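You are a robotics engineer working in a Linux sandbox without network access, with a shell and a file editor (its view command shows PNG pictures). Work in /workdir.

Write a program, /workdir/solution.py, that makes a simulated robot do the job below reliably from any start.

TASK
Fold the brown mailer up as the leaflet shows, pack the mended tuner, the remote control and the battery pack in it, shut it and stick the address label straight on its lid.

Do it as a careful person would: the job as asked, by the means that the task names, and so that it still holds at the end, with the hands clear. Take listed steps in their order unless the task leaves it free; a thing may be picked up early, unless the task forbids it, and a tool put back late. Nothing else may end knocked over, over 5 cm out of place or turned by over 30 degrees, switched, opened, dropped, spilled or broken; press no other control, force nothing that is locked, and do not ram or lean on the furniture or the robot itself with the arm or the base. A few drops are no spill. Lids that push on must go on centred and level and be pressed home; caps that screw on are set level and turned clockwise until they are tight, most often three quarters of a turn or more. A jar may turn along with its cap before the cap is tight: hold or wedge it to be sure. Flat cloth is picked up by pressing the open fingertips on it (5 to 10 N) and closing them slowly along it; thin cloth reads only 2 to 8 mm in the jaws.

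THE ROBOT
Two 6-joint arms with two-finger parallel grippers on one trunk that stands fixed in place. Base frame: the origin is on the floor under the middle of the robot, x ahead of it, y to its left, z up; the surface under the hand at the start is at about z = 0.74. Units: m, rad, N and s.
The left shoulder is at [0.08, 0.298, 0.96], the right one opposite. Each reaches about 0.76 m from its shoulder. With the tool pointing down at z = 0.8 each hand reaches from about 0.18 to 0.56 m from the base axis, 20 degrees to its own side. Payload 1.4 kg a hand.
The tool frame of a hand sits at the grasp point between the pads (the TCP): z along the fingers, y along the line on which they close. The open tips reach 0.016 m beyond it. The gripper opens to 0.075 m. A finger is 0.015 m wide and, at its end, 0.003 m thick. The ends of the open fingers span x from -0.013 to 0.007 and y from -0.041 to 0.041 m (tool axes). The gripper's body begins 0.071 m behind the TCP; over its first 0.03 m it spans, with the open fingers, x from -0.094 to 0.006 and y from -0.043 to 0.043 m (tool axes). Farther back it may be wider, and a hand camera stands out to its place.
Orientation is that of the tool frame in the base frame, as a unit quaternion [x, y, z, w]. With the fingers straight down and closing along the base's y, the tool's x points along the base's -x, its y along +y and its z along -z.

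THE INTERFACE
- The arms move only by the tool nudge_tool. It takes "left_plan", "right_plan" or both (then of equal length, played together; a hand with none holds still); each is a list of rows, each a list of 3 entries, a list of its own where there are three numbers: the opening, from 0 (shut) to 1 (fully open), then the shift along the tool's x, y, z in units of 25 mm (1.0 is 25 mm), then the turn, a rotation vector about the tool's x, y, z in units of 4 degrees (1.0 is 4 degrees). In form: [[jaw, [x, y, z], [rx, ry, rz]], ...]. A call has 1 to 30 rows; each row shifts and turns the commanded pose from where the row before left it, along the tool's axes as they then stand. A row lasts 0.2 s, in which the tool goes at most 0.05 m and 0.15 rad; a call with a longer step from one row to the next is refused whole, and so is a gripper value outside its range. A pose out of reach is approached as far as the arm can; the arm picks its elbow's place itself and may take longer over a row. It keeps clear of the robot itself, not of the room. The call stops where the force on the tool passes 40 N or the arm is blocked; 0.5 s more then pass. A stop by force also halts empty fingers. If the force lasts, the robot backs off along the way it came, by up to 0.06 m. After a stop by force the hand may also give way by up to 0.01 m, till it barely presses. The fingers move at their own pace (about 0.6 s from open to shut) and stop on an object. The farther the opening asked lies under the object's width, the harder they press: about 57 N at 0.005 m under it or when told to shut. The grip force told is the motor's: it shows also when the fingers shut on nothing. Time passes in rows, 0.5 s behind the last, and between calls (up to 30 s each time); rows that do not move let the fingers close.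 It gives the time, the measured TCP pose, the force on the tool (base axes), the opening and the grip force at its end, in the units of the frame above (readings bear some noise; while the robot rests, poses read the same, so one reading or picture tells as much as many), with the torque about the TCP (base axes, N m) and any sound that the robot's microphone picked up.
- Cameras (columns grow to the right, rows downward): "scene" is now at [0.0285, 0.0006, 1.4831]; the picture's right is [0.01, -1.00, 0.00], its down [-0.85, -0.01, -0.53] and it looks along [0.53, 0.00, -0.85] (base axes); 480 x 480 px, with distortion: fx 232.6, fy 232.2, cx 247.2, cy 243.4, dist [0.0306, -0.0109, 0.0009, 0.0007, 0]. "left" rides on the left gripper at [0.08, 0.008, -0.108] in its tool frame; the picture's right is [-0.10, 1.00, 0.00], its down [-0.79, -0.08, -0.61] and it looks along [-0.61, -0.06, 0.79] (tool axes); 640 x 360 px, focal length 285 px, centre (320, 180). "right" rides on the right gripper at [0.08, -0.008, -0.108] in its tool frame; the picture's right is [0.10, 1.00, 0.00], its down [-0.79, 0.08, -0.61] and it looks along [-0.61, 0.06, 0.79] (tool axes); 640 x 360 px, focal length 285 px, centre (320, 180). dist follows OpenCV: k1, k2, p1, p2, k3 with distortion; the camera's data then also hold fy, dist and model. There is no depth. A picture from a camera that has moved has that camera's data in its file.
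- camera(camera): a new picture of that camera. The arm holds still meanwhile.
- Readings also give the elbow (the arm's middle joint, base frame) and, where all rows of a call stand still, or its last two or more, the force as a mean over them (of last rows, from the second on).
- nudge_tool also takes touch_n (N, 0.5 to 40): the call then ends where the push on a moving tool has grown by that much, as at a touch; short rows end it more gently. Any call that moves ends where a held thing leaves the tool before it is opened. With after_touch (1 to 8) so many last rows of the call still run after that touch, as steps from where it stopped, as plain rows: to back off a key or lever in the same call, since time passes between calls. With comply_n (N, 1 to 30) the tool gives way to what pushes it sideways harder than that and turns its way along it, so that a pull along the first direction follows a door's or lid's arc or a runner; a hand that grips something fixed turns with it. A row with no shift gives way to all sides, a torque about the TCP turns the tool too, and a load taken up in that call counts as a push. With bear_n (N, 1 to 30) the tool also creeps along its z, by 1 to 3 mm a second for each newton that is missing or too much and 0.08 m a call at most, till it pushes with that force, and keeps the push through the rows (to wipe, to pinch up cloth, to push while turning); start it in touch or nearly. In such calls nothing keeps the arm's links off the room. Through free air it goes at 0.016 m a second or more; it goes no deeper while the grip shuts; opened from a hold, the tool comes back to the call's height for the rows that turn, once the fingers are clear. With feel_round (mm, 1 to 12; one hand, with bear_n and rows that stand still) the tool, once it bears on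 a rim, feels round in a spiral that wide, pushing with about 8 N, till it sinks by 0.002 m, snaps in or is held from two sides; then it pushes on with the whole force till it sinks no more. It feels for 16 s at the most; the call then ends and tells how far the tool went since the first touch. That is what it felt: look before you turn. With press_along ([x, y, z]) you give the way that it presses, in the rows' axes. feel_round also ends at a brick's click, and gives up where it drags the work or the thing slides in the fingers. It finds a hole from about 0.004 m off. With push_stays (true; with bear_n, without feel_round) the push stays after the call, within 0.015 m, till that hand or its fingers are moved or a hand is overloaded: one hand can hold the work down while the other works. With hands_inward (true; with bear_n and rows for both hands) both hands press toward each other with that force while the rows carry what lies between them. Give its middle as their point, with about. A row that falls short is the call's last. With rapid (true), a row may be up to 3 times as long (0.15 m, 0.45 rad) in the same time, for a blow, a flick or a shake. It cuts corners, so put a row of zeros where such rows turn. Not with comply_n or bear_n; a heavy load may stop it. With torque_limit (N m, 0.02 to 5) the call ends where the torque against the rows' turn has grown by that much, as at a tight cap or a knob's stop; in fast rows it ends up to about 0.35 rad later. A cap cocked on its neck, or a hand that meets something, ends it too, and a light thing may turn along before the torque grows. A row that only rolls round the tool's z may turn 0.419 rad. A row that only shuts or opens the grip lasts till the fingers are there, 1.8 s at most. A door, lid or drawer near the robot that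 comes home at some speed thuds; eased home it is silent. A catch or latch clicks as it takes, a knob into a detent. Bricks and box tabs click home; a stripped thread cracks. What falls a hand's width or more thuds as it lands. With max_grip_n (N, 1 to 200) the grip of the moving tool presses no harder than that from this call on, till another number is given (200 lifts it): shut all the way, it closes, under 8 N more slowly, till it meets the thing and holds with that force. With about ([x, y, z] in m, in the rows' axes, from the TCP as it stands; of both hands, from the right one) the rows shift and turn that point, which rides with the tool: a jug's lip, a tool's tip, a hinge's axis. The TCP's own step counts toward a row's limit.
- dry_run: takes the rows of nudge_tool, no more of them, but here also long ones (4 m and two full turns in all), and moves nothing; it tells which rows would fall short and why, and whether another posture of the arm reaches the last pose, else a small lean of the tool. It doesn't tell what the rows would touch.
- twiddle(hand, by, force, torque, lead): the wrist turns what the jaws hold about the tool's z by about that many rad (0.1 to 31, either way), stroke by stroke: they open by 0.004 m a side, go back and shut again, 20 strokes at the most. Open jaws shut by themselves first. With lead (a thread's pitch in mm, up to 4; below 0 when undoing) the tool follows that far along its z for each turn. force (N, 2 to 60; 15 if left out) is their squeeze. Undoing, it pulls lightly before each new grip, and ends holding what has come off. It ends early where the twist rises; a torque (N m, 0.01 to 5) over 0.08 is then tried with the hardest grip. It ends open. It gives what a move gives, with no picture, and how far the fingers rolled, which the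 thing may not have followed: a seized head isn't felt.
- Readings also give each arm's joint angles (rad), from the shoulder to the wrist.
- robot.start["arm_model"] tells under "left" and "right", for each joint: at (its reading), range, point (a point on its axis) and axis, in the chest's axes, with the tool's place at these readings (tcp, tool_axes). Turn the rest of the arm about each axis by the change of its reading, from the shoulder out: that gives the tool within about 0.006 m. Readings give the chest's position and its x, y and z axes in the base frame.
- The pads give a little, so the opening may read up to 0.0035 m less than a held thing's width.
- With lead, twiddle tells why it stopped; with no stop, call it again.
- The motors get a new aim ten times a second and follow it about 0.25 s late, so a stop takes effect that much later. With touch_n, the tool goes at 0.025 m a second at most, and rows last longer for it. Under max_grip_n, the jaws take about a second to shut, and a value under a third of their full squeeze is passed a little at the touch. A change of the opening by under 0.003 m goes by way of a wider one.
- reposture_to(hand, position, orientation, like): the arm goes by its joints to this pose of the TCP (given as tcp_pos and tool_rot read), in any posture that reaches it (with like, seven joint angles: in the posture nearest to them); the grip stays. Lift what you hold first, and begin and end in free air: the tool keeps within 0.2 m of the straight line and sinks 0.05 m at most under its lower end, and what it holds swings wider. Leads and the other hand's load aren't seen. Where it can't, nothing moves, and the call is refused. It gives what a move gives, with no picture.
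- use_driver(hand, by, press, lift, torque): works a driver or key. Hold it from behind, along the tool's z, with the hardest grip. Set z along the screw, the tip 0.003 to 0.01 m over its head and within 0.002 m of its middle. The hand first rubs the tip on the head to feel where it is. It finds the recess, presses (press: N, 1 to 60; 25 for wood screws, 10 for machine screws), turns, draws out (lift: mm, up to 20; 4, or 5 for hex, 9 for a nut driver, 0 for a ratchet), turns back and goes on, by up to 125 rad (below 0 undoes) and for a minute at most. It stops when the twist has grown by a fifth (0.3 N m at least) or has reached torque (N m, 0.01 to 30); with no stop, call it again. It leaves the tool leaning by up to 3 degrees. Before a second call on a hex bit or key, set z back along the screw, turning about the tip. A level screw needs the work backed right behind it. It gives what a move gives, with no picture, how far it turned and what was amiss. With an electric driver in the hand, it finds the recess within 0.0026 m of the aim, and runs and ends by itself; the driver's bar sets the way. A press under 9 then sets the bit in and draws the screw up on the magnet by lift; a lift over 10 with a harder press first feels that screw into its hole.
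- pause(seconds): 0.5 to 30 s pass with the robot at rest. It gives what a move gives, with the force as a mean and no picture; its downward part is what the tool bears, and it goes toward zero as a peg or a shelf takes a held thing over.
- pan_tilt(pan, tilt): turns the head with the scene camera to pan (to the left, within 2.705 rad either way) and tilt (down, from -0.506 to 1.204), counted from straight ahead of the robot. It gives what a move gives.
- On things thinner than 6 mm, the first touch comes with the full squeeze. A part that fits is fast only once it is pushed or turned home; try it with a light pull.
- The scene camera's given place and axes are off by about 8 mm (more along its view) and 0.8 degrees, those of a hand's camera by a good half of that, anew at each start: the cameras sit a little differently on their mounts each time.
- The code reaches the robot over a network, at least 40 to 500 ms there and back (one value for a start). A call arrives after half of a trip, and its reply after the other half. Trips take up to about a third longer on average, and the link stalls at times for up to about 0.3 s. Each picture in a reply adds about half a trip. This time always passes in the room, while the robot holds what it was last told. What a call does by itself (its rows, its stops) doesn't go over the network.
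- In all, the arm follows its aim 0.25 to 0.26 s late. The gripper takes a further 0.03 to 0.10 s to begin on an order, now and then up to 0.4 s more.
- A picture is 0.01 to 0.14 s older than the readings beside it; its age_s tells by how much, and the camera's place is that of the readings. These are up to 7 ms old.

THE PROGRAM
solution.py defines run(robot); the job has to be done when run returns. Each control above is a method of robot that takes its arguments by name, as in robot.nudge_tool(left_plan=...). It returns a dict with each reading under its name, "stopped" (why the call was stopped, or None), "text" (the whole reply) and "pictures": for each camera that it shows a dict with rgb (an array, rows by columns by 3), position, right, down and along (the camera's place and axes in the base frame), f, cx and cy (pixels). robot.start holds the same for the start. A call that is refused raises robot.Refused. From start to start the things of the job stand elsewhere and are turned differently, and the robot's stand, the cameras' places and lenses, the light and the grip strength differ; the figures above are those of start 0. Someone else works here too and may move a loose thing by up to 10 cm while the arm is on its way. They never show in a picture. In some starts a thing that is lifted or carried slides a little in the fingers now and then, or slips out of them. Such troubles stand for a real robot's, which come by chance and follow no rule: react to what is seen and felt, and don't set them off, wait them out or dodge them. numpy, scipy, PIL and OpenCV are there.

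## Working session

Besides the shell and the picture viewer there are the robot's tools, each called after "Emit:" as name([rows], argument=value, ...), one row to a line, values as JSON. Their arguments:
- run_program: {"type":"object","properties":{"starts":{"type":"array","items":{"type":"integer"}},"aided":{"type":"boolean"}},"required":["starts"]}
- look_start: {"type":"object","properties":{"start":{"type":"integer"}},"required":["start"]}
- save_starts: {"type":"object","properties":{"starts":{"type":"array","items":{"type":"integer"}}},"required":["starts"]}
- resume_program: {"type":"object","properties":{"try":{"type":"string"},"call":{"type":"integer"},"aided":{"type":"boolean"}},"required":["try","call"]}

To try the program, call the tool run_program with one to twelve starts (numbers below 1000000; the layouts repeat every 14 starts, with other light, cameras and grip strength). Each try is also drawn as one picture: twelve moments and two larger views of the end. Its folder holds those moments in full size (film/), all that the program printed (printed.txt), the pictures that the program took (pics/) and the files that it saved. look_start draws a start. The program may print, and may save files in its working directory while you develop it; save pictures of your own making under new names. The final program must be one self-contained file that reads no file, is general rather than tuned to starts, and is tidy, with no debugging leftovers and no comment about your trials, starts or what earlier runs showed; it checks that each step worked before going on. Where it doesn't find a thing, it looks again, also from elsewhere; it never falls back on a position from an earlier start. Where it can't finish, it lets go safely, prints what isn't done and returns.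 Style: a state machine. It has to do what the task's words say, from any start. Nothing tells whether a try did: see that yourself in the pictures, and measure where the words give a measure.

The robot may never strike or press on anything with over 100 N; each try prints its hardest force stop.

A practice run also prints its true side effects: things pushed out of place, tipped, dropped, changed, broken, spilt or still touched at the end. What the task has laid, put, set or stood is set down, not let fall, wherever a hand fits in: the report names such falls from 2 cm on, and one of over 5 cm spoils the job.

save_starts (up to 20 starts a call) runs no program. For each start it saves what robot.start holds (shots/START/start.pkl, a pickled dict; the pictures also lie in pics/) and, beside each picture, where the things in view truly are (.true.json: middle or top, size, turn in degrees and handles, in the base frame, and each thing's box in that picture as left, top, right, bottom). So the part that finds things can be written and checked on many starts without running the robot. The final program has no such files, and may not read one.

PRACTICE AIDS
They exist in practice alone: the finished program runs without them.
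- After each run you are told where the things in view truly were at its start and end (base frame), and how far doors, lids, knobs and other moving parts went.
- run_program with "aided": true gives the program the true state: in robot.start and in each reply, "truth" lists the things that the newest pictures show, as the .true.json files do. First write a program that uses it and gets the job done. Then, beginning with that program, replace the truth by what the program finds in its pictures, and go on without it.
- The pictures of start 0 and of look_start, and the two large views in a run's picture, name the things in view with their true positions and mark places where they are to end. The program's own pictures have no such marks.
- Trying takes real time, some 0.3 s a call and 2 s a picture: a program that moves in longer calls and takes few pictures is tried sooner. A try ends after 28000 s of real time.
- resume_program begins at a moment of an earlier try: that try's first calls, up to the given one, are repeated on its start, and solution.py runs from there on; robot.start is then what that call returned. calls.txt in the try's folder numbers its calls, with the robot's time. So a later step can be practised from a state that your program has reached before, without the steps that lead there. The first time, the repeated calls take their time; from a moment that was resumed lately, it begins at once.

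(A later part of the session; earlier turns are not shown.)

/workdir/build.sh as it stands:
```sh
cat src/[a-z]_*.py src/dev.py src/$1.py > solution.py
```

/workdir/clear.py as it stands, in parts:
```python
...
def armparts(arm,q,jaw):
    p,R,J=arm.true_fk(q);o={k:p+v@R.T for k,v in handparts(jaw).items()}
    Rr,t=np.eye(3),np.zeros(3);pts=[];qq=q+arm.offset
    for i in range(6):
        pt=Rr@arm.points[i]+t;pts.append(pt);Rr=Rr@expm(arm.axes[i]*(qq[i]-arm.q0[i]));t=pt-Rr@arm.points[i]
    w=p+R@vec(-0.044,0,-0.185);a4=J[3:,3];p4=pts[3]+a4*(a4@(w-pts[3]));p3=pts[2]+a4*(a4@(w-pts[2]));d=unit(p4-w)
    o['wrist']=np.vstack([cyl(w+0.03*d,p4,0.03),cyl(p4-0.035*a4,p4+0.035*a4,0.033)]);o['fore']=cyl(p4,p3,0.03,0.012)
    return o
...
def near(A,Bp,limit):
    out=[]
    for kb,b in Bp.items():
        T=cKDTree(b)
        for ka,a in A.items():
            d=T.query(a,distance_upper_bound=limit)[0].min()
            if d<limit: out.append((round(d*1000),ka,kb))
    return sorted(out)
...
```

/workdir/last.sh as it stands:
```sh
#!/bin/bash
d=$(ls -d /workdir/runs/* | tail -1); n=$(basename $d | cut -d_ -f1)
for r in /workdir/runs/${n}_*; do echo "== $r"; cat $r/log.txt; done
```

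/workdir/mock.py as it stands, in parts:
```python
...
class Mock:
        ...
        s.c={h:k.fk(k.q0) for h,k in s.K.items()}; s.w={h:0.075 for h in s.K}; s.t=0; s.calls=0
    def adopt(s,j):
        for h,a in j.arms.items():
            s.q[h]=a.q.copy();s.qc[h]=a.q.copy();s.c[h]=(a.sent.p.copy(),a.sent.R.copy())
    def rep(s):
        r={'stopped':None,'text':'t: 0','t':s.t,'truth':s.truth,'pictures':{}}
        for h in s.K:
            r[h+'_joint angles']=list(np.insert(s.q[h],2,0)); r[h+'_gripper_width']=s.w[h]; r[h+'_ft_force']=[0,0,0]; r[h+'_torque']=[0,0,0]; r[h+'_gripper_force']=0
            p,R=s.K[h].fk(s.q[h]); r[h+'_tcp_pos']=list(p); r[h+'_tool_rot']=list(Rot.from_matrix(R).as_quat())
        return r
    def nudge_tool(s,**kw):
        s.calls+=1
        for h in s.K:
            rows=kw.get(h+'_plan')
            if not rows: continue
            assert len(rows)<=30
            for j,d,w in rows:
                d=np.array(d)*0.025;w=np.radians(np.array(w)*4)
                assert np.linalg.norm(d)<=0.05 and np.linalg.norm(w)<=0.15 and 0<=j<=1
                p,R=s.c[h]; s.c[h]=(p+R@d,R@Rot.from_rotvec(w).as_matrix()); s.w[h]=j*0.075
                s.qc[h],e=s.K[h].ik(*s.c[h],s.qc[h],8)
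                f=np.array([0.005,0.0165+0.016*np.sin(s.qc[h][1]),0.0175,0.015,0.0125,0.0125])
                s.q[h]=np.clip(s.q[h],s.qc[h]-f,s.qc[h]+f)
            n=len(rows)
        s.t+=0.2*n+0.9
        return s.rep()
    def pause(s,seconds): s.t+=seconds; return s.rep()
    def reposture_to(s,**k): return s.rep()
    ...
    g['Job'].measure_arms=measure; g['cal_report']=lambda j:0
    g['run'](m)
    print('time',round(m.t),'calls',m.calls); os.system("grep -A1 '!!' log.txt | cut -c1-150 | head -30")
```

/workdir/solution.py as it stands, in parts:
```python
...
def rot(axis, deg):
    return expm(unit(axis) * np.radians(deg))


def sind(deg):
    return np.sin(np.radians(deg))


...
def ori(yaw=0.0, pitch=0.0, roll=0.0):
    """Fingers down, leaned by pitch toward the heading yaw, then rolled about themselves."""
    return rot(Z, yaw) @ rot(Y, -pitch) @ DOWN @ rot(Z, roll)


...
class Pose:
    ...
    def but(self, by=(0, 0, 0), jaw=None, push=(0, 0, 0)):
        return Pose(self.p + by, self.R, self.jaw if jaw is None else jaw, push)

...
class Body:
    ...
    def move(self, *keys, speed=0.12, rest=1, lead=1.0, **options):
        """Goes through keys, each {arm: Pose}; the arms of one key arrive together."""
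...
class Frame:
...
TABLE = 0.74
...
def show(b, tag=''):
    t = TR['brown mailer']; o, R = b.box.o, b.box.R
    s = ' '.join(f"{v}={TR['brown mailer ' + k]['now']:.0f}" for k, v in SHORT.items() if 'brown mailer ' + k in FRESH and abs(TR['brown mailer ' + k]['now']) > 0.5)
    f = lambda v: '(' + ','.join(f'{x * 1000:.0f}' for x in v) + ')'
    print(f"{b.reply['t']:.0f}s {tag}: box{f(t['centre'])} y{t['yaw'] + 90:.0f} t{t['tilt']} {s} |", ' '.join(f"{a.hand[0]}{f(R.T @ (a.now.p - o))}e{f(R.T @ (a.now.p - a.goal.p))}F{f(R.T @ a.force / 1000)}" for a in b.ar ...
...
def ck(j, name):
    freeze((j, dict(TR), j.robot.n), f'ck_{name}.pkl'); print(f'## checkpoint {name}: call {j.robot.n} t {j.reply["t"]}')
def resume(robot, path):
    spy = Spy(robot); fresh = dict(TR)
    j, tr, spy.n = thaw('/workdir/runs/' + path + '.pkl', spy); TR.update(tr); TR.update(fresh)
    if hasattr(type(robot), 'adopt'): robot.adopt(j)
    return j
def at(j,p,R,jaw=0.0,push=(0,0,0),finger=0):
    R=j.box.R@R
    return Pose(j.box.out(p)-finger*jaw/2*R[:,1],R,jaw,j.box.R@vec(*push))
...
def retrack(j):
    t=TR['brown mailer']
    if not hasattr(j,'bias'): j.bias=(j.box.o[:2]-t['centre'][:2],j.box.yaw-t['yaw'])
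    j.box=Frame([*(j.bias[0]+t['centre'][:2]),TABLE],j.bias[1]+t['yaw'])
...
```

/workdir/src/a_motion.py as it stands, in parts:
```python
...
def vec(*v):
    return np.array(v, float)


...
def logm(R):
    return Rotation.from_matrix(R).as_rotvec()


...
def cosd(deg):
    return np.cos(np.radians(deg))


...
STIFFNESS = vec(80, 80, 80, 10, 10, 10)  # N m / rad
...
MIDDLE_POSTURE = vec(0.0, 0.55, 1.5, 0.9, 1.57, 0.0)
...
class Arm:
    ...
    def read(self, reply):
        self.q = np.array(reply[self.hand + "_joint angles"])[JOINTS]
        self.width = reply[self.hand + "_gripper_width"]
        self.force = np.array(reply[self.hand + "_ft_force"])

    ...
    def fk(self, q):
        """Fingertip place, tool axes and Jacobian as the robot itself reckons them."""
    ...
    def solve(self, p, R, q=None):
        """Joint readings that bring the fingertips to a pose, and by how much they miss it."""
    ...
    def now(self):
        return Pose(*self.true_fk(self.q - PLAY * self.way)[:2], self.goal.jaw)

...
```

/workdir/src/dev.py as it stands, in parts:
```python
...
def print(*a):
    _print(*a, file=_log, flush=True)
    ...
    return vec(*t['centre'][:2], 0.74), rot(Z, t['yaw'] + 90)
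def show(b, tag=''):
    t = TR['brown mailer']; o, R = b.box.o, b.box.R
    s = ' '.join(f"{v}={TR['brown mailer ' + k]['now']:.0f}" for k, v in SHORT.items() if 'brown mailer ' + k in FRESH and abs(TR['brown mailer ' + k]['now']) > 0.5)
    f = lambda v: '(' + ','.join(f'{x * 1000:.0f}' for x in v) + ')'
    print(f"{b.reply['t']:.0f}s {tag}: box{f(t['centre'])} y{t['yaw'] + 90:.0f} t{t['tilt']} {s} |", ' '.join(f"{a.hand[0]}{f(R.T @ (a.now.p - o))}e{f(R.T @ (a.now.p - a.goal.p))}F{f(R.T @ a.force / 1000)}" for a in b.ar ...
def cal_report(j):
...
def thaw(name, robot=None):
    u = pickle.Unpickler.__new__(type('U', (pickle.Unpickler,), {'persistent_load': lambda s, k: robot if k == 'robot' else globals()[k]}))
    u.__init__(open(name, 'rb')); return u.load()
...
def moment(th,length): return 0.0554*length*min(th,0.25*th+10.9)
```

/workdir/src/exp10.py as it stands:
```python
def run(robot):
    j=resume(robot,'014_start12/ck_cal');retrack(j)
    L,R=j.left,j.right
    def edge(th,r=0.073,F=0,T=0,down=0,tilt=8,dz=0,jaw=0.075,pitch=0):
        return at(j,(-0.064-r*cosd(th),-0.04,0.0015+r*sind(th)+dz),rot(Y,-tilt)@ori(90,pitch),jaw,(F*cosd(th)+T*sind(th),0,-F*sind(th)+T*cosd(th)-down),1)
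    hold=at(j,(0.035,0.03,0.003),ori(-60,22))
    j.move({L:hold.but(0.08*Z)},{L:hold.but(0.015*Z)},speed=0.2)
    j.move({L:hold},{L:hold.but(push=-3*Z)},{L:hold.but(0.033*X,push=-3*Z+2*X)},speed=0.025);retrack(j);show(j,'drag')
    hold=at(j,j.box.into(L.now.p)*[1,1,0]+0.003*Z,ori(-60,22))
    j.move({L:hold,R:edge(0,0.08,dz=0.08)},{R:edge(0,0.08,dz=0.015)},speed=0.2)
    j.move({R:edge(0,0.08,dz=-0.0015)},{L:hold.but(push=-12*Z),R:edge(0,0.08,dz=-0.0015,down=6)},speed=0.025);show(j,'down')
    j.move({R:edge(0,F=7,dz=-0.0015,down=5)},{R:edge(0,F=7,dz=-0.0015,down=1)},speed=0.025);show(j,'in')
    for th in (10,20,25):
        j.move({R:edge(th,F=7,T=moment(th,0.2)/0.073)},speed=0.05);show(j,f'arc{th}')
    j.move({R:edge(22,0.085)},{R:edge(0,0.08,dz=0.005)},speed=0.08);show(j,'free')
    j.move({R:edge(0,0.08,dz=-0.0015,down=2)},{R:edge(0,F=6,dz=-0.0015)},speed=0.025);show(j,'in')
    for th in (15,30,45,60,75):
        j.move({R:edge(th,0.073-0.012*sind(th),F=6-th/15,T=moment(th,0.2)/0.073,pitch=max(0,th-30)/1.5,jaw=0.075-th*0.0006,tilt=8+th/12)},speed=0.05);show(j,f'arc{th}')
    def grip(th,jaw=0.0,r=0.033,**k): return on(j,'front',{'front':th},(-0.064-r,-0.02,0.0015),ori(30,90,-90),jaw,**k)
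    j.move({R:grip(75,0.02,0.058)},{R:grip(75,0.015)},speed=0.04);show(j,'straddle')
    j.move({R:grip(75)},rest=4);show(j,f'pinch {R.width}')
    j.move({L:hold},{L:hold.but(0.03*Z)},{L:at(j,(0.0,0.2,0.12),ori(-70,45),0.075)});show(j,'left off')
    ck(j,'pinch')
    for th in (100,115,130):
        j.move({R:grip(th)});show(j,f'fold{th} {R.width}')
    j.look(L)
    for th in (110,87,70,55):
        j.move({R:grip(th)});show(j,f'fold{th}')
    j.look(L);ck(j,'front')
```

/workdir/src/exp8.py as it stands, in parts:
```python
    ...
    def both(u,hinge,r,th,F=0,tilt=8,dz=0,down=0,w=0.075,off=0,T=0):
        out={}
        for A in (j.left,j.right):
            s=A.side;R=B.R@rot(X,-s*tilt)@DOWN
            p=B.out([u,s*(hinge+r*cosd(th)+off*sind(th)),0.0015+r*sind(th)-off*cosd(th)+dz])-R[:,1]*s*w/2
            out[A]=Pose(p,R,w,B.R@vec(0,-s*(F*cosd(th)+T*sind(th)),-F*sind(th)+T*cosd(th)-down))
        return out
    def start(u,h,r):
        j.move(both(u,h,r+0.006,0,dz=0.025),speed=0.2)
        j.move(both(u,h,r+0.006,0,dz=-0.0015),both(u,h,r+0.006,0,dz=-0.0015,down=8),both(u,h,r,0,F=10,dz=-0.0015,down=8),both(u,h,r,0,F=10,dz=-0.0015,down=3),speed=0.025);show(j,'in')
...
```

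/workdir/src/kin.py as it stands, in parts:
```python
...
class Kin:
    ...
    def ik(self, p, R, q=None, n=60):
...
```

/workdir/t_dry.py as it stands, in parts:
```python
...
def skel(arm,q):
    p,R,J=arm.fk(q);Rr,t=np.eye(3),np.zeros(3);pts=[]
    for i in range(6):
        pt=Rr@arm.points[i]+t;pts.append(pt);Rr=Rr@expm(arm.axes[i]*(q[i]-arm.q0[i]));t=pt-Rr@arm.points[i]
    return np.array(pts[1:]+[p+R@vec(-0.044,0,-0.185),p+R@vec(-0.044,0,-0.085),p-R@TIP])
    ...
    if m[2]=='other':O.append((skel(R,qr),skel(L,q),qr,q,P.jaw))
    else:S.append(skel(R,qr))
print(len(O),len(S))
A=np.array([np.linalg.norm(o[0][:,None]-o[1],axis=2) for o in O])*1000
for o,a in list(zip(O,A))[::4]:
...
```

```bash
cd /workdir && python3 - <<'E'
s=open('t_dry.py').read().split("A=np.array")[0].replace("S.append(skel(R,qr))","S.append(np.vstack([skel(R,qr),p+P.R@vec(0.085,0,-0.135)]))")
exec(s)
S=np.array(S)
for s in S[::2]: print('J4',(s[2,[0,2]]*1000).round(),'J5',(s[3,[0,2]]*1000).round(),'J6',(s[4,[0,2]]*1000).round(),'tcp',(s[7,[0,2]]*1000).round(),'cam',(s[8]*1000).round())
E
cat src/kin.py
```

```text
137 45
J4 [223. 966.] J5 [270. 932.] J6 [272. 881.] tcp [316. 760.] cam [177.  -5. 803.]
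J4 [ 215. 1011.] J5 [235. 940.] J6 [219. 902.] tcp [192. 770.] cam [116.  72. 887.]
J4 [ 202. 1021.] J5 [239. 974.] J6 [236. 925.] tcp [271. 791.] cam [ 173. -118.  853.]
J4 [ 207. 1038.] J5 [239. 975.] J6 [215. 932.] tcp [250. 800.] cam [ 332. -120.  901.]
J4 [ 166. 1026.] J5 [204. 980.] J6 [187. 931.] tcp [220. 803.] cam [ 269. -164.  871.]
J4 [ 206. 1004.] J5 [270. 950.] J6 [247. 903.] tcp [269. 776.] cam [ 173. -193.  873.]
J4 [ 167. 1033.] J5 [191. 977.] J6 [183. 931.] tcp [211. 795.] cam [ 194. -119.  882.]
J4 [ 206. 1040.] J5 [229. 964.] J6 [202. 931.] tcp [184. 804.] cam [ 155. -263.  928.]
J4 [ 215. 1006.] J5 [282. 966.] J6 [256. 922.] tcp [243. 809.] cam [ 173. -227.  834.]
J4 [230. 998.] J5 [267. 942.] J6 [264. 899.] tcp [303. 768.] cam [ 175. -101.  827.]
J4 [ 186. 1040.] J5 [231. 985.] J6 [205. 940.] tcp [185. 806.] cam [ 140. -235.  876.]
J4 [ 220. 1007.] J5 [268. 970.] J6 [254. 918.] tcp [252. 790.] cam [ 175. -112.  838.]
J4 [ 219. 1027.] J5 [246. 954.] J6 [219. 918.] tcp [196. 787.] cam [ 150. -235.  906.]
J4 [ 205. 1033.] J5 [253. 970.] J6 [219. 930.] tcp [178. 803.] cam [ 112. -249.  888.]
J4 [ 269. 1005.] J5 [315. 937.] J6 [276. 902.] tcp [233. 780.] cam [ 174. -273.  854.]
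J4 [231. 992.] J5 [249. 915.] J6 [226. 883.] tcp [181. 757.] cam [ 121. -112.  882.]
J4 [ 213. 1014.] J5 [273. 978.] J6 [267. 927.] tcp [304. 796.] cam [ 176. -174.  839.]
J4 [225. 987.] J5 [272. 941.] J6 [263. 891.] tcp [283. 755.] cam [ 175. -138.  818.]
J4 [ 202. 1022.] J5 [227. 963.] J6 [215. 918.] tcp [259. 787.] cam [301. -56. 889.]
J4 [ 207. 1058.] J5 [231. 988.] J6 [212. 949.] tcp [176. 816.] cam [ 91. -83. 929.]
J4 [235. 986.] J5 [291. 947.] J6 [283. 896.] tcp [308. 776.] cam [183. -40. 851.]
J4 [ 191. 1046.] J5 [216. 981.] J6 [199. 939.] tcp [237. 806.] cam [ 296. -124.  914.]
J4 [ 212. 1017.] J5 [241. 943.] J6 [212. 907.] tcp [221. 777.] cam [ 239. -283.  896.]
import numpy as np
from scipy.spatial.transform import Rotation as Rot

def rot(axis, deg):
    a = np.asarray(axis, float)
    return Rot.from_rotvec(a / np.linalg.norm(a) * np.radians(deg)).as_matrix()
X, Y, Z = np.eye(3)
DOWN = np.diag([-1.0, 1.0, -1.0])
def rodr(a, t):
    K = np.array([[0, -a[2], a[1]], [a[2], 0, -a[0]], [-a[1], a[0], 0]])
    return np.eye(3) + np.sin(t) * K + (1 - np.cos(t)) * K @ K
def logr(R):
    return Rot.from_matrix(R).as_rotvec()

class Kin:
    def __init__(self, start, hand):
        m = start['arm_model'][hand]
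        use = [0, 1, 3, 4, 5, 6]
        c = np.array(start['chest position'])
        self.q0 = np.array(m['at'])[use]
        self.lim = np.array(m['range'])[use]
        self.pt = np.array(m['point'])[use] + c
        self.ax = np.array(m['axis'])[use]
        self.ax /= np.linalg.norm(self.ax, axis=1)[:, None]
        self.tcp = np.array(m['tcp']) + c
        self.R0 = Rot.from_matrix(np.array(m['tool_axes']).T).as_matrix()
    def fk(self, q, full=False):
        R, t = np.eye(3), np.zeros(3)
        pts, axs = [], []
        for i in range(6):
            pts.append(R @ self.pt[i] + t); axs.append(R @ self.ax[i])
            Ri = rodr(self.ax[i], q[i] - self.q0[i])
            t = t + R @ (self.pt[i] - Ri @ self.pt[i]); R = R @ Ri
        p, Rt = R @ self.tcp + t, R @ self.R0
        return (p, Rt, np.array(pts), np.array(axs)) if full else (p, Rt)
    def ik(self, p, R, q=None, n=60):
        q = np.array(self.q0 if q is None else q, float)
        for _ in range(n):
            pc, Rc, pts, axs = self.fk(q, True)
            e = np.r_[p - pc, 0.2 * logr(R @ Rc.T)]
            if e @ e < 1e-9: break
            J = np.vstack([np.cross(axs, pc - pts).T, 0.2 * axs.T])
            dq = np.linalg.solve(J.T @ J + 1e-4 * np.eye(6), J.T @ e)
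            q = np.clip(q + dq * min(1, 0.4 / np.abs(dq).max()), self.lim[:, 0], self.lim[:, 1])
        return q, np.linalg.norm(e)
```

```bash
cd /workdir && python3 - <<'E'
s=open('mock.py').read()
a=s.index("        for h in s.K:\n            rows=kw.get");b=s.index("        s.t+=0.2*n+0.9")
s=s[:a]+'''        n=max(len(kw.get(h+'_plan',[])) for h in s.K);assert n<=30;worst={}
        for i in range(n):
            for h in s.K:
                if not kw.get(h+'_plan'): continue
                j,d,w=kw[h+'_plan'][i]
                d=np.array(d)*0.025;w=np.radians(np.array(w)*4)
                assert np.linalg.norm(d)<=0.05 and np.linalg.norm(w)<=0.15 and 0<=j<=1
                p,R=s.c[h]; s.c[h]=(p+R@d,R@Rot.from_rotvec(w).as_matrix()); s.w[h]=j*0.075
                s.qc[h],e=s.K[h].ik(*s.c[h],s.qc[h],8)
                f=np.array([0.005,0.0165+0.016*np.sin(s.qc[h][1]),0.0175,0.015,0.0125,0.0125])
                s.q[h]=np.clip(s.q[h],s.qc[h]-f,s.qc[h]+f)
            for k,v in s.margins().items(): worst[k]=min(v,worst.get(k,1))
        w=' '.join(f'{k}:{v*1000:.0f}' for k,v in worst.items() if v<0.02)
        if w: s.say('   !! margin',w)
'''+s[b:]
s=s.replace("    def pause(s",'''    def margins(s):
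        S={};o={};D=lambda a,b:np.linalg.norm(a[:,None]-b,axis=2).min()
        slab=lambda v:np.hypot(np.maximum(v[:,0]-0.15,0),np.maximum(np.maximum(v[:,2]-0.89,0.81-v[:,2]),0)).min()
        for h in s.K:
            p,R,pts,_=s.K[h].fk(s.qc[h],True)
            S[h]=(np.vstack([np.linspace(pts[i],pts[i+1],12) for i in (2,3,4)]),np.linspace(pts[5],p,8),(p+R@[0.085,0,-0.119])[None])
            o[h[0]+'body']=min(slab(S[h][0])-0.075,slab(S[h][2])-0.03)
        a,b=S.values();o['arms']=D(a[0],b[0])-0.1;o['hand-arm']=min(D(a[0],b[1]),D(a[1],b[0]))-0.09;o['cam-arm']=min(D(a[0],b[2]),D(a[2],b[0]))-0.06
        return o
    def pause(s''').replace("    g['run'](m)","    m.say=g['print']\n    g['run'](m)")
open('mock.py','w').write(s)
E
python3 mock.py 12
```

```text
   !! margin rbody:2
   !! margin rbody:-2
16s down: box(362,-5,741) y-3 t0  | l(51,50,-28)e(-24,14,-31)F(0,0,0) r(-113,-45,-4)e(-6,-5,-9)F(0,0,0)
   !! margin rbody:18
18s in: box(362,-5,741) y-3 t0  | l(51,50,-28)e(-24,14,-31)F(0,0,0) r(-67,-37,9)e(33,3,4)F(0,0,0)
   !! margin arms:15
19s arc10: box(362,-5,741) y-3 t0  | l(51,50,-28)e(-24,14,-31)F(0,0,0) r(-61,-29,31)e(37,11,12)F(0,0,0)
   !! margin arms:6
21s arc20: box(362,-5,741) y-3 t0  | l(51,50,-28)e(-24,14,-31)F(0,0,0) r(-57,-30,43)e(39,10,11)F(0,0,0)
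   !! margin arms:15
22s arc25: box(362,-5,741) y-3 t0  | l(51,50,-28)e(-24,14,-31)F(0,0,0) r(-56,-34,46)e(37,6,8)F(0,0,0)
   !! margin rbody:1
24s free: box(362,-5,741) y-3 t0  | l(51,50,-28)e(-24,14,-31)F(0,0,0) r(-105,-35,11)e(2,5,-0)F(0,0,0)
   !! margin rbody:-1
26s in: box(362,-5,741) y-3 t0  | l(51,50,-28)e(-24,14,-31)F(0,0,0) r(-75,-35,11)e(25,5,6)F(0,0,0)
--
   !! margin arms:16
29s arc30: box(362,-5,741) y-3 t0  | l(51,50,-28)e(-24,14,-31)F(0,0,0) r(-68,-34,49)e(26,6,9)F(0,0,0)
--
   !! margin rbody:19
37s straddle: box(362,-5,741) y-3 t0  | l(51,50,-28)e(-24,14,-31)F(0,0,0) r(-71,-17,35)e(2,3,1)F(0,0,0)
   !! margin rbody:17
39s pinch 0.0: box(362,-5,741) y-3 t0  | l(51,50,-28)e(-24,14,-31)F(0,0,0) r(-73,-20,33)e(-0,0,0)F(0,0,0)
   !! margin rbody:17
43s left off: box(362,-5,741) y-3 t0  | l(-7,196,121)e(-7,-4,1)F(0,0,0) r(-73,-20,33)e(-0,0,0)F(0,0,0)
--
   !! margin rbody:5
55s fold70: box(362,-5,741) y-3 t0  | l(-7,196,121)e(-7,-4,1)F(0,0,0) r(-68,-17,37)e(7,3,4)F(0,0,0)
   !! margin rbody:-45
57s fold55: box(362,-5,741) y-3 t0  | l(-7,196,121)e(-7,-4,1)F(0,0,0) r(-77,-17,34)e(6,3,6)F(0,0,0)
time 57 calls 25
```

```bash
cd /workdir && python3 - <<'E'
s=open('mock.py').read()
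a=s.index("        for h in s.K:\n            p,R,pts");b=s.index("    def pause(s")
s=s[:a]+'''        def sk(h,q):
            p,R,pts,_=s.K[h].fk(q,True)
            return (np.vstack([np.linspace(pts[i],pts[i+1],12) for i in (2,3,4)]),np.linspace(pts[5],p,8),(p+R@[0.085,0,-0.119])[None])
        for h in s.K:
            S[h]=sk(h,s.qc[h]);o[h[0]+'body']=min(slab(S[h][0])-0.068,slab(S[h][2])-0.03)
        P=[(S['left'],S['right'])]+[(S[h],sk(k,s.j.arms[k].q_goal)) for h,k in (('left','right'),('right','left')) if kw.get(h+'_plan') and (last or not kw.get(k+'_plan'))]
        o['arms']=min(D(a[0],b[0]) for a,b in P)-0.1;o['hand-arm']=min(min(D(a[0],b[1]),D(a[1],b[0])) for a,b in P)-0.09;o['cam-arm']=min(min(D(a[0],b[2]),D(a[2],b[0])) for a,b in P)-0.06
        return o
'''+s[b:]
s=s.replace("def margins(s):","def margins(s,kw,last):").replace("s.margins()","s.margins(kw,i==n-1)").replace("    def adopt(s,j):\n","    def adopt(s,j):\n        s.j=j;s.truth=[]\n")
s=s.replace("    m.say=g['print']\n","""    m.say=g['print'];init=g['Body'].__init__
    def hook(j,r): m.j=j;init(j,r)
    g['Body'].__init__=hook
    if 'resume(robot' in open('/workdir/solution.py').read().split('def run(')[-1]: m.start['truth']=[]
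""").replace("cut -c1-150 | head -30","grep -v '^--' | cut -c1-${W:-45} | head -60")
open('mock.py','w').write(s)
E
python3 mock.py 12 | head -12
python3 - <<'E'
s=open('/workdir/src/exp10.py').read()
a=s.index("    hold=at(j,(0.035");b=s.index("    j.move({R:edge(0,0.08,dz=-0.0015)},")
s=s[:a]+'''    def both(z=0.003,F=0): return {A:at(j,(0.0,A.side*0.13,z),ori(-A.side*20,5),0,(0,0,-F)) for A in (L,R)}
    j.move(both(0.08),both(0.018),speed=0.2);j.move(both(),both(F=3),speed=0.025)
    j.box=Frame([0.398,0,TABLE],0);j.move(both(F=3),speed=0.04);j.move(both(0.03));retrack(j);show(j,'drag');ck(j,'std')
    hold=at(j,(0.04,0.045,0.003),ori(-70,28))
    j.move({L:hold.but(0.03*Z),R:edge(0,0.08,dz=0.03)},{L:hold.but(0.012*Z),R:edge(0,0.08,dz=0.012)},speed=0.2)
'''+s[b:]
s=s.replace("j.move({R:edge(0,0.08,dz=-0.0015)},{L:hold.but(push=-12*Z)","j.move({L:hold,R:edge(0,0.08,dz=-0.0015)},{L:hold.but(push=-10*Z)").replace("-0.04,0.0015+r*sind(th)+dz),rot(Y,-tilt)@ori(90,pitch)","-0.05,0.003+r*sind(th)+dz),rot(Y,-tilt)@ori(90,15+pitch/2)")
open('/workdir/src/exp10.py','w').write(s)
E
echo; bash build.sh exp10 && python3 mock.py 12
```

```text
   !! margin rbody:9
   !! margin rbody:5
16s down: box(362,-5,741) y-3 t0  | l(51,50,-
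   !! margin arms:15
19s arc10: box(362,-5,741) y-3 t0  | l(51,50,
   !! margin arms:6
21s arc20: box(362,-5,741) y-3 t0  | l(51,50,
   !! margin arms:15
22s arc25: box(362,-5,741) y-3 t0  | l(51,50,
   !! margin rbody:8
24s free: box(362,-5,741) y-3 t0  | l(51,50,-
   !! margin rbody:6

   !! margin rbody:5
   !! margin rbody:-2
16s down: box(362,-5,741) y-3 t0  | l(16,64,-
   !! margin rbody:19
18s in: box(362,-5,741) y-3 t0  | l(16,64,-26
   !! margin rbody:5
24s free: box(362,-5,741) y-3 t0  | l(16,64,-
   !! margin rbody:1
26s in: box(362,-5,741) y-3 t0  | l(16,64,-26
   !! margin rbody:12
54s fold70: box(362,-5,741) y-3 t0  | l(-7,19
   !! margin rbody:-38
56s fold55: box(362,-5,741) y-3 t0  | l(-7,19
time 56 calls 27Exception ignored on flushing sys.stdout:
BrokenPipeError: [Errno 32] Broken pipe
```

```bash
cd /workdir && python3 - <<'E'
s=open('t_dry.py').read().split("O=[]")[0]
exec(s)
j,tr,n=thaw('/workdir/runs/022_start12/ck_pinch.pkl');L,R=j.left,j.right
def edge(th,r=0.073,F=0,T=0,down=0,tilt=8,dz=0,jaw=0.075,pitch=0):
    return at(j,(-0.064-r*cosd(th),-0.04,0.0015+r*sind(th)+dz),rot(Y,-tilt)@ori(90,pitch),jaw,(F*cosd(th)+T*sind(th),0,-F*sind(th)+T*cosd(th)-down),1)
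hold=at(j,(0.048,0.032,0.003),ori(-60,22))
def segd(a,b,c,d):
    return np.linalg.norm(np.linspace(a,b,25)[:,None]-np.linspace(c,d,25),axis=2).min()
def segs(arm,q):
    s=skel(arm,q);p,Rr,_=arm.fk(q);c=p+Rr@vec(0.085,0,-0.135)
    return [(s[1],s[2]),(s[2],s[3]),(s[3],s[4]),(s[4],s[7]),(c,c)]
def qc(a,P): 
    q=a.solve(P.p,P.R,MIDDLE_POSTURE)[0];return q+a.fk(q)[2][:3].T@P.push/STIFFNESS
for a,b in ((hold,edge(0)),(hold,edge(0,F=7,down=5)),(hold.but(push=-12*Z),edge(0,F=7,down=5))):
    ql,qr=qc(L,a),qc(R,b)
    print((np.array([[segd(*x,*y) for y in segs(L,ql)] for x in segs(R,qr)])*1000).round())
    print(near(armparts(L,ql,0),armparts(R,qr,0.075),0.05)[:3])
E
```

```text
[[147. 166. 211. 211. 245.]
 [139. 148. 158. 158. 166.]
 [142. 148. 158. 158. 166.]
 [189. 189. 174. 173. 181.]
 [270. 261. 241. 239. 289.]]
[(40, 'plate', 'f-')]
[[144. 160. 203. 204. 241.]
 [130. 136. 146. 146. 160.]
 [131. 136. 146. 146. 160.]
 [176. 175. 156. 141. 166.]
 [260. 247. 226. 224. 279.]]
[(16, 'plate', 'f-'), (33, 'plate', 'plate'), (39, 'f-', 'f-')]
[[138. 162. 213. 216. 257.]
 [113. 120. 147. 147. 174.]
 [113. 120. 145. 145. 174.]
 [156. 156. 140. 130. 173.]
 [244. 234. 222. 222. 290.]]
[(10, 'plate', 'f-'), (22, 'motor', 'f-'), (33, 'plate', 'plate')]
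```

Emit:
resume_program(try="014_start12", call=29, aided=true)

```text
start 12: the program ran to its end; ended at 108 s after 29 calls; force stops 0; side effects: none; picture: runs/023_start12/film.png
truly, at the start (base frame, m): brown mailer middle [0.362, -0.005, 0.741], turned -93.0 degrees; mended tuner middle [0.496, 0.295, 0.749], turned -1.0 degrees; brown mailer inside top [0.366, -0.006, 0.743], turned -93.0 degrees; remote control middle [0.332, 0.303, 0.748], turned -89.0 degrees; battery pack middle [0.663, 0.245, 0.748], turned -66.0 degrees; address label middle [0.358, -0.433, 0.815], turned -68.0 degrees; brown mailer left inner wall middle [0.374, 0.213, 0.741], turned to 0.0 degrees (shut 90.0, open 0.0); brown mailer left wall top middle [0.372, 0.174, 0.741], turned to 0.0 degrees (shut 90.0, open 0.0); brown mailer right outer wall middle [0.354, -0.145, 0.741], turned to 0.0 degrees (shut 90.0, open 0.0); brown mailer right front ear middle [0.256, -0.129, 0.741], turned to -0.0 degrees (shut 90.0, open 0.0); brown mailer left outer wall middle [0.37, 0.134, 0.741], turned to 0.0 degrees (shut 90.0, open 0.0); brown mailer right wall top middle [0.352, -0.185, 0.741], turned to 0.0 degrees (shut 90.0, open 0.0); brown mailer front wall middle [0.262, 0.0, 0.741], turned to 0.0 degrees (shut 90.0, open 0.0); brown mailer left front ear middle [0.27, 0.129, 0.741], turned to -0.0 degrees (shut 90.0, open 0.0); brown mailer right inner wall middle [0.35, -0.224, 0.741], turned to 0.0 degrees (shut 90.0, open 0.0); brown mailer right back ear middle [0.454, -0.14, 0.741], turned to 0.0 degrees (shut 90.0, open 0.0)
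truly, at the end (base frame, m): brown mailer middle [0.377, -0.004, 0.741], turned -91.0 degrees; mended tuner middle [0.496, 0.295, 0.749], turned -1.0 degrees; brown mailer inside top [0.381, -0.004, 0.743], turned -91.0 degrees; remote control middle [0.332, 0.303, 0.748], turned -89.0 degrees; battery pack middle [0.663, 0.245, 0.748], turned -66.0 degrees; address label middle [0.358, -0.433, 0.815], turned -68.0 degrees; brown mailer front wall middle [0.277, -0.002, 0.741], turned to -0.0 degrees (shut 90.0, open 0.0); brown mailer right front ear middle [0.275, -0.131, 0.742], turned to 0.0 degrees (shut 90.0, open 0.0); brown mailer left inner wall middle [0.382, 0.215, 0.742], turned to 0.0 degrees (shut 90.0, open 0.0); brown mailer left wall top middle [0.381, 0.176, 0.742], turned to 0.1 degrees (shut 90.0, open 0.0); brown mailer right outer wall middle [0.374, -0.144, 0.742], turned to 0.0 degrees (shut 90.0, open 0.0); brown mailer left outer wall middle [0.38, 0.136, 0.742], turned to 0.0 degrees (shut 90.0, open 0.0); brown mailer left front ear middle [0.281, 0.127, 0.742], turned to 0.0 degrees (shut 90.0, open 0.0); brown mailer right wall top middle [0.373, -0.184, 0.742], turned to 0.0 degrees (shut 90.0, open 0.0); brown mailer left back ear middle [0.479, 0.122, 0.742], turned to 0.1 degrees (shut 90.0, open 0.0); brown mailer back wall middle [0.478, -0.007, 0.742], turned to 0.0 degrees (shut 90.0, open 0.0)
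truly, parts that move: brown mailer left inner wall turns from 90 (shut) to 0 (open) degrees: 0 at the start, 0 to 0 on the way, 0 at the end; brown mailer left wall top turns from 90 (shut) to 0 (open) degrees: 0 at the start, 0 to 0.1 on the way, 0.1 at the end; brown mailer right outer wall turns from 90 (shut) to 0 (open) degrees: 0 at the start, 0 to 0.1 on the way, 0 at the end; brown mailer right front ear turns from 90 (shut) to 0 (open) degrees: -0 at the start, -0 to -0 on the way, 0 at the end; brown mailer left outer wall turns from 90 (shut) to 0 (open) degrees: 0 at the start, 0 to 0 on the way, 0 at the end; brown mailer right wall top turns from 90 (shut) to 0 (open) degrees: 0 at the start, 0 to 0 on the way, 0 at the end; brown mailer front wall turns from 90 (shut) to 0 (open) degrees: 0 at the start, 0 to 0.3 on the way, -0 at the end; brown mailer left front ear turns from 90 (shut) to 0 (open) degrees: -0 at the start, -0 to -0 on the way, 0 at the end
```

```bash
cd /workdir && bash last.sh
```

```text
== /workdir/runs/023_start12
65s drag: box(376,-4,742) y-2 t0  | l(20,135,32)e(2,-0,2)F(1,-2,-2) r(31,-124,32)e(1,1,2)F(-0,-1,-2)
## checkpoint std: call 33 t 65.2
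71s down: box(376,-4,741) y-2 t0  | l(37,48,5)e(-3,3,2)F(-2,4,17) r(-111,-58,0)e(-4,-8,-7)F(1,1,6)
73s in: box(376,-4,741) y-2 t0  | l(37,48,5)e(-3,3,2)F(-2,2,18) r(-99,-57,3)e(1,-7,-3)F(-9,-3,-0)
74s arc10: box(377,-4,741) y-1 t0  | l(37,48,5)e(-3,3,2)F(-2,3,18) r(-59,-32,41)e(40,18,20)F(-0,1,-2)
76s arc20: box(377,-4,741) y-1 t0  | l(37,48,5)e(-3,3,2)F(-2,3,19) r(-54,-33,50)e(42,17,16)F(-1,-1,-2)
77s arc25: box(377,-4,741) y-1 t0  | l(37,48,5)e(-3,3,2)F(-2,4,19) r(-55,-37,52)e(38,13,13)F(2,2,-1)
79s free: box(377,-4,741) y-1 t0  | l(37,48,5)e(-3,3,2)F(-3,3,18) r(-106,-55,11)e(1,-5,-2)F(1,0,1)
80s in: box(377,-4,741) y-1 t0  | l(38,48,5)e(-2,3,2)F(-2,3,17) r(-98,-52,5)e(2,-2,-1)F(-9,-2,1)
82s arc15: box(377,-4,741) y-1 t0  | l(38,48,5)e(-2,3,2)F(-1,3,19) r(-69,-36,44)e(30,14,17)F(-0,-1,-1)
83s arc30: box(377,-4,741) y-1 t0  | l(38,48,5)e(-2,3,2)F(-2,3,19) r(-67,-37,53)e(27,13,12)F(0,-0,-3)
84s arc45: box(377,-4,741) y-1 t0  | l(38,48,5)e(-2,3,2)F(-2,3,18) r(-59,-41,66)e(27,9,12)F(1,4,-0)
86s arc60: box(377,-4,741) y-1 t0  | l(38,48,5)e(-2,3,2)F(-3,2,19) r(-50,-43,74)e(27,7,12)F(2,3,-1)
87s arc75: box(377,-4,741) y-1 t0  | l(38,48,5)e(-2,3,2)F(-1,3,18) r(-37,-44,80)e(28,6,14)F(1,4,-1)
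90s straddle: box(377,-4,741) y-1 t0  | l(38,48,5)e(-2,3,2)F(-2,3,19) r(-75,-22,30)e(-2,-2,-3)F(-0,2,3)
92s pinch 0.0: box(377,-4,741) y-1 t0  | l(38,48,5)e(-2,3,2)F(-2,2,19) r(-73,-19,33)e(-0,1,-1)F(1,1,-3)
95s left off: box(377,-4,741) y-1 t0  | l(-1,202,119)e(-1,2,-1)F(4,0,-0) r(-72,-19,34)e(0,1,0)F(0,2,-3)
## checkpoint pinch: call 49 t 95.2
97s fold100 0.0: box(377,-4,741) y-1 t0  | l(-1,201,119)e(-1,1,-1)F(3,-0,-1) r(-59,-21,32)e(-1,-1,-2)F(-4,-1,0)
99s fold115 0.0: box(377,-4,741) y-1 t0  | l(-1,201,119)e(-1,1,-1)F(2,-1,0) r(-51,-22,29)e(-1,-2,-2)F(-4,-2,-0)
100s fold130 0.0: box(377,-4,741) y-1 t0  | l(-1,201,119)e(-1,1,-1)F(2,0,-0) r(-43,-22,25)e(-0,-2,-2)F(-5,-1,1)
102s fold110: box(377,-4,741) y-1 t0  | l(-2,201,119)e(-2,1,-1)F(3,-0,0) r(-54,-22,31)e(-2,-2,-1)F(5,2,-2)
104s fold87: box(377,-4,741) y-1 t0  | l(-2,201,119)e(-2,1,-1)F(3,-0,-0) r(-67,-23,32)e(-1,-3,-3)F(3,2,-2)
106s fold70: box(377,-4,741) y-1 t0  | l(-2,201,119)e(-2,1,-1)F(3,0,-0) r(-76,-23,30)e(-1,-3,-2)F(2,2,-2)
108s fold55: box(377,-4,741) y-1 t0  | l(-2,202,119)e(-2,2,-1)F(2,0,-1) r(-84,-23,26)e(-1,-3,-3)F(1,-0,2)
## checkpoint front: call 58 t 107.5
```

```bash
cd /workdir && python3 - <<'E'
s=open('src/dev.py').read()
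s=s.replace("F{f(R.T @ a.force / 1000)}\" for a in b.arms.values()))","r{f(R.T @ np.degrees(logm(a.now.R @ a.goal.R.T)) / 1000)}F{f(R.T @ a.force / 1000)}\" for a in b.arms.values() if a.hand[0] in who))").replace("def show(b, tag=''):","def show(b, tag='', who='lr'):")
open('src/dev.py','w').write(s)
E
cat > src/exp12.py <<'E'
def run(robot):
    j=resume(robot,'014_start12/ck_cal');retrack(j)
    L,R=j.left,j.right
    def both(z=0.003,F=0,G=0): return {A:at(j,(0.0,A.side*0.13,z),ori(-A.side*20,5),0,(G,0,-F)) for A in (L,R)}
    j.move(both(0.08),both(0.018),speed=0.2);j.move(both(),both(F=7),speed=0.025)
    j.box=Frame([0.41,0,TABLE],0);j.move(both(F=7,G=2),speed=0.04);show(j,'drag');j.move(both(),both(0.03));retrack(j);show(j,'drag');ck(j,'std')
    def edge(th,r=0.073,F=0,T=0,down=0,dz=0,jaw=0.075):
        return at(j,(-0.064-r*cosd(th),-0.07,r*sind(th)+dz),rot(Y,-tilt)@ori(90,pitch),jaw,(F*cosd(th)+T*sind(th),0,-F*sind(th)+T*cosd(th)-down),1)
    hold=at(j,(0.04,0.05,0.003),ori(-70,30))
    j.move({L:hold.but(0.03*Z)},{L:hold.but(0.012*Z)},speed=0.2);j.move({L:hold},{L:hold.but(push=-10*Z)},speed=0.025)
    for tilt,pitch,F in ((8,0,8),(8,0,4),(4,0,8),(18,0,8),(18,0,4),(8,15,8),(18,15,8),(8,6,8)):
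        j.move({R:edge(0,0.08,dz=0.03)},{R:edge(0,0.08,dz=0.012)},speed=0.15)
        j.move({R:edge(0,0.08)},{R:edge(0,0.08,down=6)},speed=0.025);show(j,f'== {tilt,pitch,F} down','r')
        j.move({R:edge(0,F=F+2,down=5)},{R:edge(0,F=F,down=3)},speed=0.025);show(j,'in','r')
        for th in (0,5,12):
            j.move({R:edge(th,F=F,T=moment(th,0.2)/0.073)},speed=0.03);show(j,f'arc{th}','r')
E
bash build.sh exp12 && python3 mock.py 12 | grep -v body | head
```

```text
23s == (8, 0, 8) down: box(362,-5,741) y-3 t0
34s == (8, 0, 4) down: box(362,-5,741) y-3 t0
45s == (4, 0, 8) down: box(362,-5,741) y-3 t0
56s == (18, 0, 8) down: box(362,-5,741) y-3 t
58s in: box(362,-5,741) y-3 t0  | r(-69,-65,1
60s arc0: box(362,-5,741) y-3 t0  | r(-69,-60
62s arc5: box(362,-5,741) y-3 t0  | r(-68,-57
63s arc12: box(362,-5,741) y-3 t0  | r(-67,-5
67s == (18, 0, 4) down: box(362,-5,741) y-3 t
69s in: box(362,-5,741) y-3 t0  | r(-83,-72,1
```

Emit:
resume_program(try="014_start12", call=29, aided=true)

```text
start 12: the program ran to its end; ended at 152 s after 54 calls; force stops 0; side effects: parcel is still touched; picture: runs/024_start12/film.png
truly, at the start (base frame, m): brown mailer middle [0.362, -0.005, 0.741], turned -93.0 degrees; mended tuner middle [0.496, 0.295, 0.749], turned -1.0 degrees; brown mailer inside top [0.366, -0.006, 0.743], turned -93.0 degrees; remote control middle [0.332, 0.303, 0.748], turned -89.0 degrees; battery pack middle [0.663, 0.245, 0.748], turned -66.0 degrees; address label middle [0.358, -0.433, 0.815], turned -68.0 degrees; brown mailer left inner wall middle [0.374, 0.213, 0.741], turned to 0.0 degrees (shut 90.0, open 0.0); brown mailer left wall top middle [0.372, 0.174, 0.741], turned to 0.0 degrees (shut 90.0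, open 0.0); brown mailer right outer wall middle [0.354, -0.145, 0.741], turned to 0.0 degrees (shut 90.0, open 0.0); brown mailer right front ear middle [0.256, -0.129, 0.741], turned to -0.0 degrees (shut 90.0, open 0.0); brown mailer left outer wall middle [0.37, 0.134, 0.741], turned to 0.0 degrees (shut 90.0, open 0.0); brown mailer right wall top middle [0.352, -0.185, 0.741], turned to 0.0 degrees (shut 90.0, open 0.0); brown mailer front wall middle [0.262, 0.0, 0.741], turned to 0.0 degrees (shut 90.0, open 0.0); brown mailer left front ear middle [0.27, 0.129, 0.741], turned to -0.0 degrees (shut 90.0, open 0.0); brown mailer right inner wall middle [0.35, -0.224, 0.741], turned to 0.0 degrees (shut 90.0, open 0.0); brown mailer right back ear middle [0.454, -0.14, 0.741], turned to 0.0 degrees (shut 90.0, open 0.0)
truly, at the end (base frame, m): brown mailer middle [0.406, -0.007, 0.741], turned -87.0 degrees; mended tuner middle [0.496, 0.295, 0.749], turned -1.0 degrees; remote control middle [0.332, 0.303, 0.748], turned -89.0 degrees; battery pack middle [0.663, 0.245, 0.748], turned -66.0 degrees; brown mailer front wall middle [0.306, -0.012, 0.742], turned to 0.5 degrees (shut 90.0, open 0.0); brown mailer left outer wall middle [0.399, 0.133, 0.741], turned to 0.0 degrees (shut 90.0, open 0.0); brown mailer back wall middle [0.507, -0.002, 0.741], turned to 0.0 degrees (shut 90.0, open 0.0); brown mailer left back ear middle [0.499, 0.126, 0.742], turned to 0.1 degrees (shut 90.0, open 0.0); brown mailer right front ear middle [0.313, -0.141, 0.742], turned to 0.0 degrees (shut 90.0, open 0.0); brown mailer left wall top middle [0.397, 0.172, 0.742], turned to 0.2 degrees (shut 90.0, open 0.0); brown mailer right outer wall middle [0.413, -0.147,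 0.742], turned to 0.0 degrees (shut 90.0, open 0.0); brown mailer left front ear middle [0.301, 0.117, 0.742], turned to 0.0 degrees (shut 90.0, open 0.0); brown mailer left inner wall middle [0.396, 0.212, 0.742], turned to -0.0 degrees (shut 90.0, open 0.0); brown mailer lid middle [0.605, 0.002, 0.742], turned to -0.0 degrees (shut 90.0, open 0.0); brown mailer left lid wing middle [0.6, 0.122, 0.742], turned to 0.0 degrees (shut 90.0, open 0.0); brown mailer right back ear middle [0.512, -0.131, 0.742], turned to 0.0 degrees (shut 90.0, open 0.0)
truly, parts that move: brown mailer left inner wall turns from 90 (shut) to 0 (open) degrees: 0 at the start, 0 to 0 on the way, -0 at the end; brown mailer left wall top turns from 90 (shut) to 0 (open) degrees: 0 at the start, 0 to 0.2 on the way, 0.2 at the end; brown mailer right outer wall turns from 90 (shut) to 0 (open) degrees: 0 at the start, 0 to 0.1 on the way, 0 at the end; brown mailer right front ear turns from 90 (shut) to 0 (open) degrees: -0 at the start, -0 to -0 on the way, 0 at the end; brown mailer left outer wall turns from 90 (shut) to 0 (open) degrees: 0 at the start, 0 to 0.1 on the way, 0 at the end; brown mailer right wall top turns from 90 (shut) to 0 (open) degrees: 0 at the start, 0 to 0.1 on the way, 0.1 at the end; brown mailer front wall turns from 90 (shut) to 0 (open) degrees: 0 at the start, 0 to 3 on the way, 0.5 at the end; brown mailer left front ear turns from 90 (shut) to 0 (open) degrees: -0 at the start, -0 to -0 on the way, 0 at the end
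```

```bash
cd /workdir && bash last.sh
```

```text
== /workdir/runs/024_start12
65s drag: box(384,-4,741) y-2 t0  | l(-22,127,2)e(-22,-3,-1)r(-1,5,-1)F(-8,1,9) r(-27,-134,2)e(-27,-4,-1)r(-1,6,0)F(-7,-2,8)
66s drag: box(396,-3,742) y-2 t0  | l(10,132,31)e(-0,-1,1)r(0,-0,-0)F(0,-2,-2) r(21,-125,30)e(-1,1,0)r(-0,0,0)F(-0,-0,-2)
## checkpoint std: call 33 t 66.5
78s == (8, 0, 8) down: box(396,-3,741) y-2 t0  | r(-108,-71,6)e(-2,-1,1)r(-0,0,0)F(0,2,13)
80s in: box(397,-3,741) y-1 t0  | r(-94,-72,8)e(6,-2,3)r(-1,-1,1)F(-8,-3,6)
81s arc0: box(397,-3,741) y-1 t0  | r(-92,-74,8)e(7,-4,3)r(-1,-1,0)F(-3,-0,7)
82s arc5: box(398,-3,741) y-1 t0 F=2 | r(-90,-75,12)e(10,-5,0)r(-1,-2,0)F(-4,-1,-4)
84s arc12: box(399,-4,741) y0 t0 F=1 | r(-58,-49,37)e(40,21,17)r(4,-9,-1)F(0,1,-2)
88s == (8, 0, 4) down: box(399,-4,741) y0 t0 F=1 | r(-108,-73,6)e(-1,-3,1)r(-1,1,-0)F(1,-0,13)
89s in: box(399,-4,741) y0 t0 F=1 | r(-102,-73,7)e(-2,-3,2)r(-1,0,1)F(-6,-3,6)
91s arc0: box(399,-4,741) y0 t0 F=1 | r(-102,-73,7)e(-2,-3,2)r(-1,0,1)F(-4,2,7)
92s arc5: box(400,-4,741) y0 t0 F=2 | r(-92,-71,12)e(8,-1,1)r(-0,-1,-0)F(-1,2,-2)
93s arc12: box(400,-4,741) y0 t0 F=1 | r(-78,-57,28)e(21,13,8)r(2,-4,-1)F(1,-0,-2)
96s == (4, 0, 8) down: box(400,-4,741) y0 t0 F=1 | r(-108,-71,4)e(-2,-1,1)r(0,0,0)F(-1,2,11)
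99s in: box(400,-4,741) y0 t0 F=1 | r(-90,-72,5)e(10,-2,3)r(-1,-2,1)F(-7,-4,5)
100s arc0: box(400,-4,741) y0 t0 F=1 | r(-88,-74,6)e(11,-4,3)r(-1,-2,0)F(-3,1,7)
101s arc5: box(400,-4,741) y0 t0 F=3 | r(-87,-74,9)e(12,-4,-0)r(-1,-2,0)F(-4,-2,-4)
102s arc12: box(402,-5,741) y1 t0  | r(-62,-55,29)e(36,15,11)r(2,-7,-0)F(-0,0,-1)
106s == (18, 0, 8) down: box(402,-5,741) y1 t0  | r(-110,-72,13)e(-1,-2,1)r(-0,0,0)F(2,-1,12)
109s in: box(402,-5,741) y1 t0  | r(-94,-70,15)e(7,0,4)r(-1,-1,1)F(-8,-3,9)
110s arc0: box(402,-5,741) y1 t0  | r(-91,-70,16)e(10,-0,4)r(-1,-2,1)F(-1,-1,0)
111s arc5: box(403,-6,741) y1 t0 F=1 | r(-71,-54,33)e(30,16,15)r(3,-7,-0)F(-0,1,-2)
112s arc12: box(403,-6,741) y1 t0 F=1 | r(-65,-50,43)e(35,20,16)r(3,-8,-1)F(0,-1,-3)
116s == (18, 0, 4) down: box(403,-6,741) y1 t0 F=1 | r(-110,-73,13)e(-2,-3,1)r(-0,1,0)F(0,-0,12)
118s in: box(403,-6,741) y1 t0 F=1 | r(-107,-73,14)e(-5,-3,2)r(-1,1,1)F(-9,-3,9)
119s arc0: box(403,-6,741) y1 t0 F=1 | r(-107,-73,14)e(-5,-3,2)r(-1,1,1)F(-7,2,11)
120s arc5: box(403,-6,741) y1 t0 F=1 | r(-84,-67,25)e(17,3,7)r(0,-4,-1)F(-0,-1,-2)
122s arc12: box(403,-6,741) y1 t0 F=1 | r(-78,-59,38)e(22,11,11)r(2,-5,-1)F(-0,-1,-2)
126s == (8, 15, 8) down: box(403,-6,741) y1 t0 F=1 | r(-111,-73,7)e(-4,-3,2)r(-1,1,0)F(-1,1,16)
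128s in: box(403,-6,741) y1 t0 F=1 | r(-98,-74,8)e(2,-4,3)r(-1,-0,-0)F(-9,-3,9)
129s arc0: box(403,-6,741) y1 t0 F=1 | r(-96,-75,9)e(4,-5,4)r(-1,-0,-1)F(-6,-2,9)
130s arc5: box(406,-7,741) y3 t0 F=1 | r(-59,-51,30)e(41,19,18)r(3,-9,-2)F(0,1,-2)
132s arc12: box(406,-7,741) y3 t0 F=1 | r(-52,-46,41)e(47,24,21)r(4,-10,-2)F(-0,-0,-3)
136s == (18, 15, 8) down: box(406,-7,741) y3 t0 F=1 | r(-110,-72,14)e(-1,-2,3)r(-0,1,0)F(-0,-2,19)
138s in: box(406,-7,741) y3 t0 F=1 | r(-106,-74,14)e(-4,-4,3)r(-1,1,-0)F(-12,-4,14)
139s arc0: box(406,-7,741) y3 t0 F=1 | r(-105,-73,15)e(-4,-3,3)r(-1,1,-0)F(-12,-1,16)
140s arc5: box(406,-7,741) y3 t0 F=1 | r(-62,-56,38)e(39,14,20)r(3,-8,-2)F(-0,-1,-2)
142s arc12: box(406,-7,741) y3 t0 F=1 | r(-57,-51,50)e(43,19,23)r(4,-9,-2)F(0,-0,-2)
146s == (8, 6, 8) down: box(406,-7,741) y3 t0 F=1 | r(-107,-72,7)e(-1,-2,2)r(-0,0,0)F(0,1,14)
148s in: box(406,-7,741) y3 t0 F=1 | r(-84,-72,10)e(16,-2,4)r(-1,-3,0)F(-6,-4,3)
149s arc0: box(406,-7,741) y3 t0 F=1 | r(-81,-72,10)e(18,-2,5)r(-1,-3,-0)F(-3,-2,5)
150s arc5: box(406,-7,741) y3 t0 F=3 | r(-80,-72,13)e(20,-2,2)r(-1,-3,-0)F(-3,-2,-3)
152s arc12: box(406,-7,741) y3 t0  | r(-54,-49,39)e(44,21,18)r(3,-9,-1)F(0,1,-1)
```

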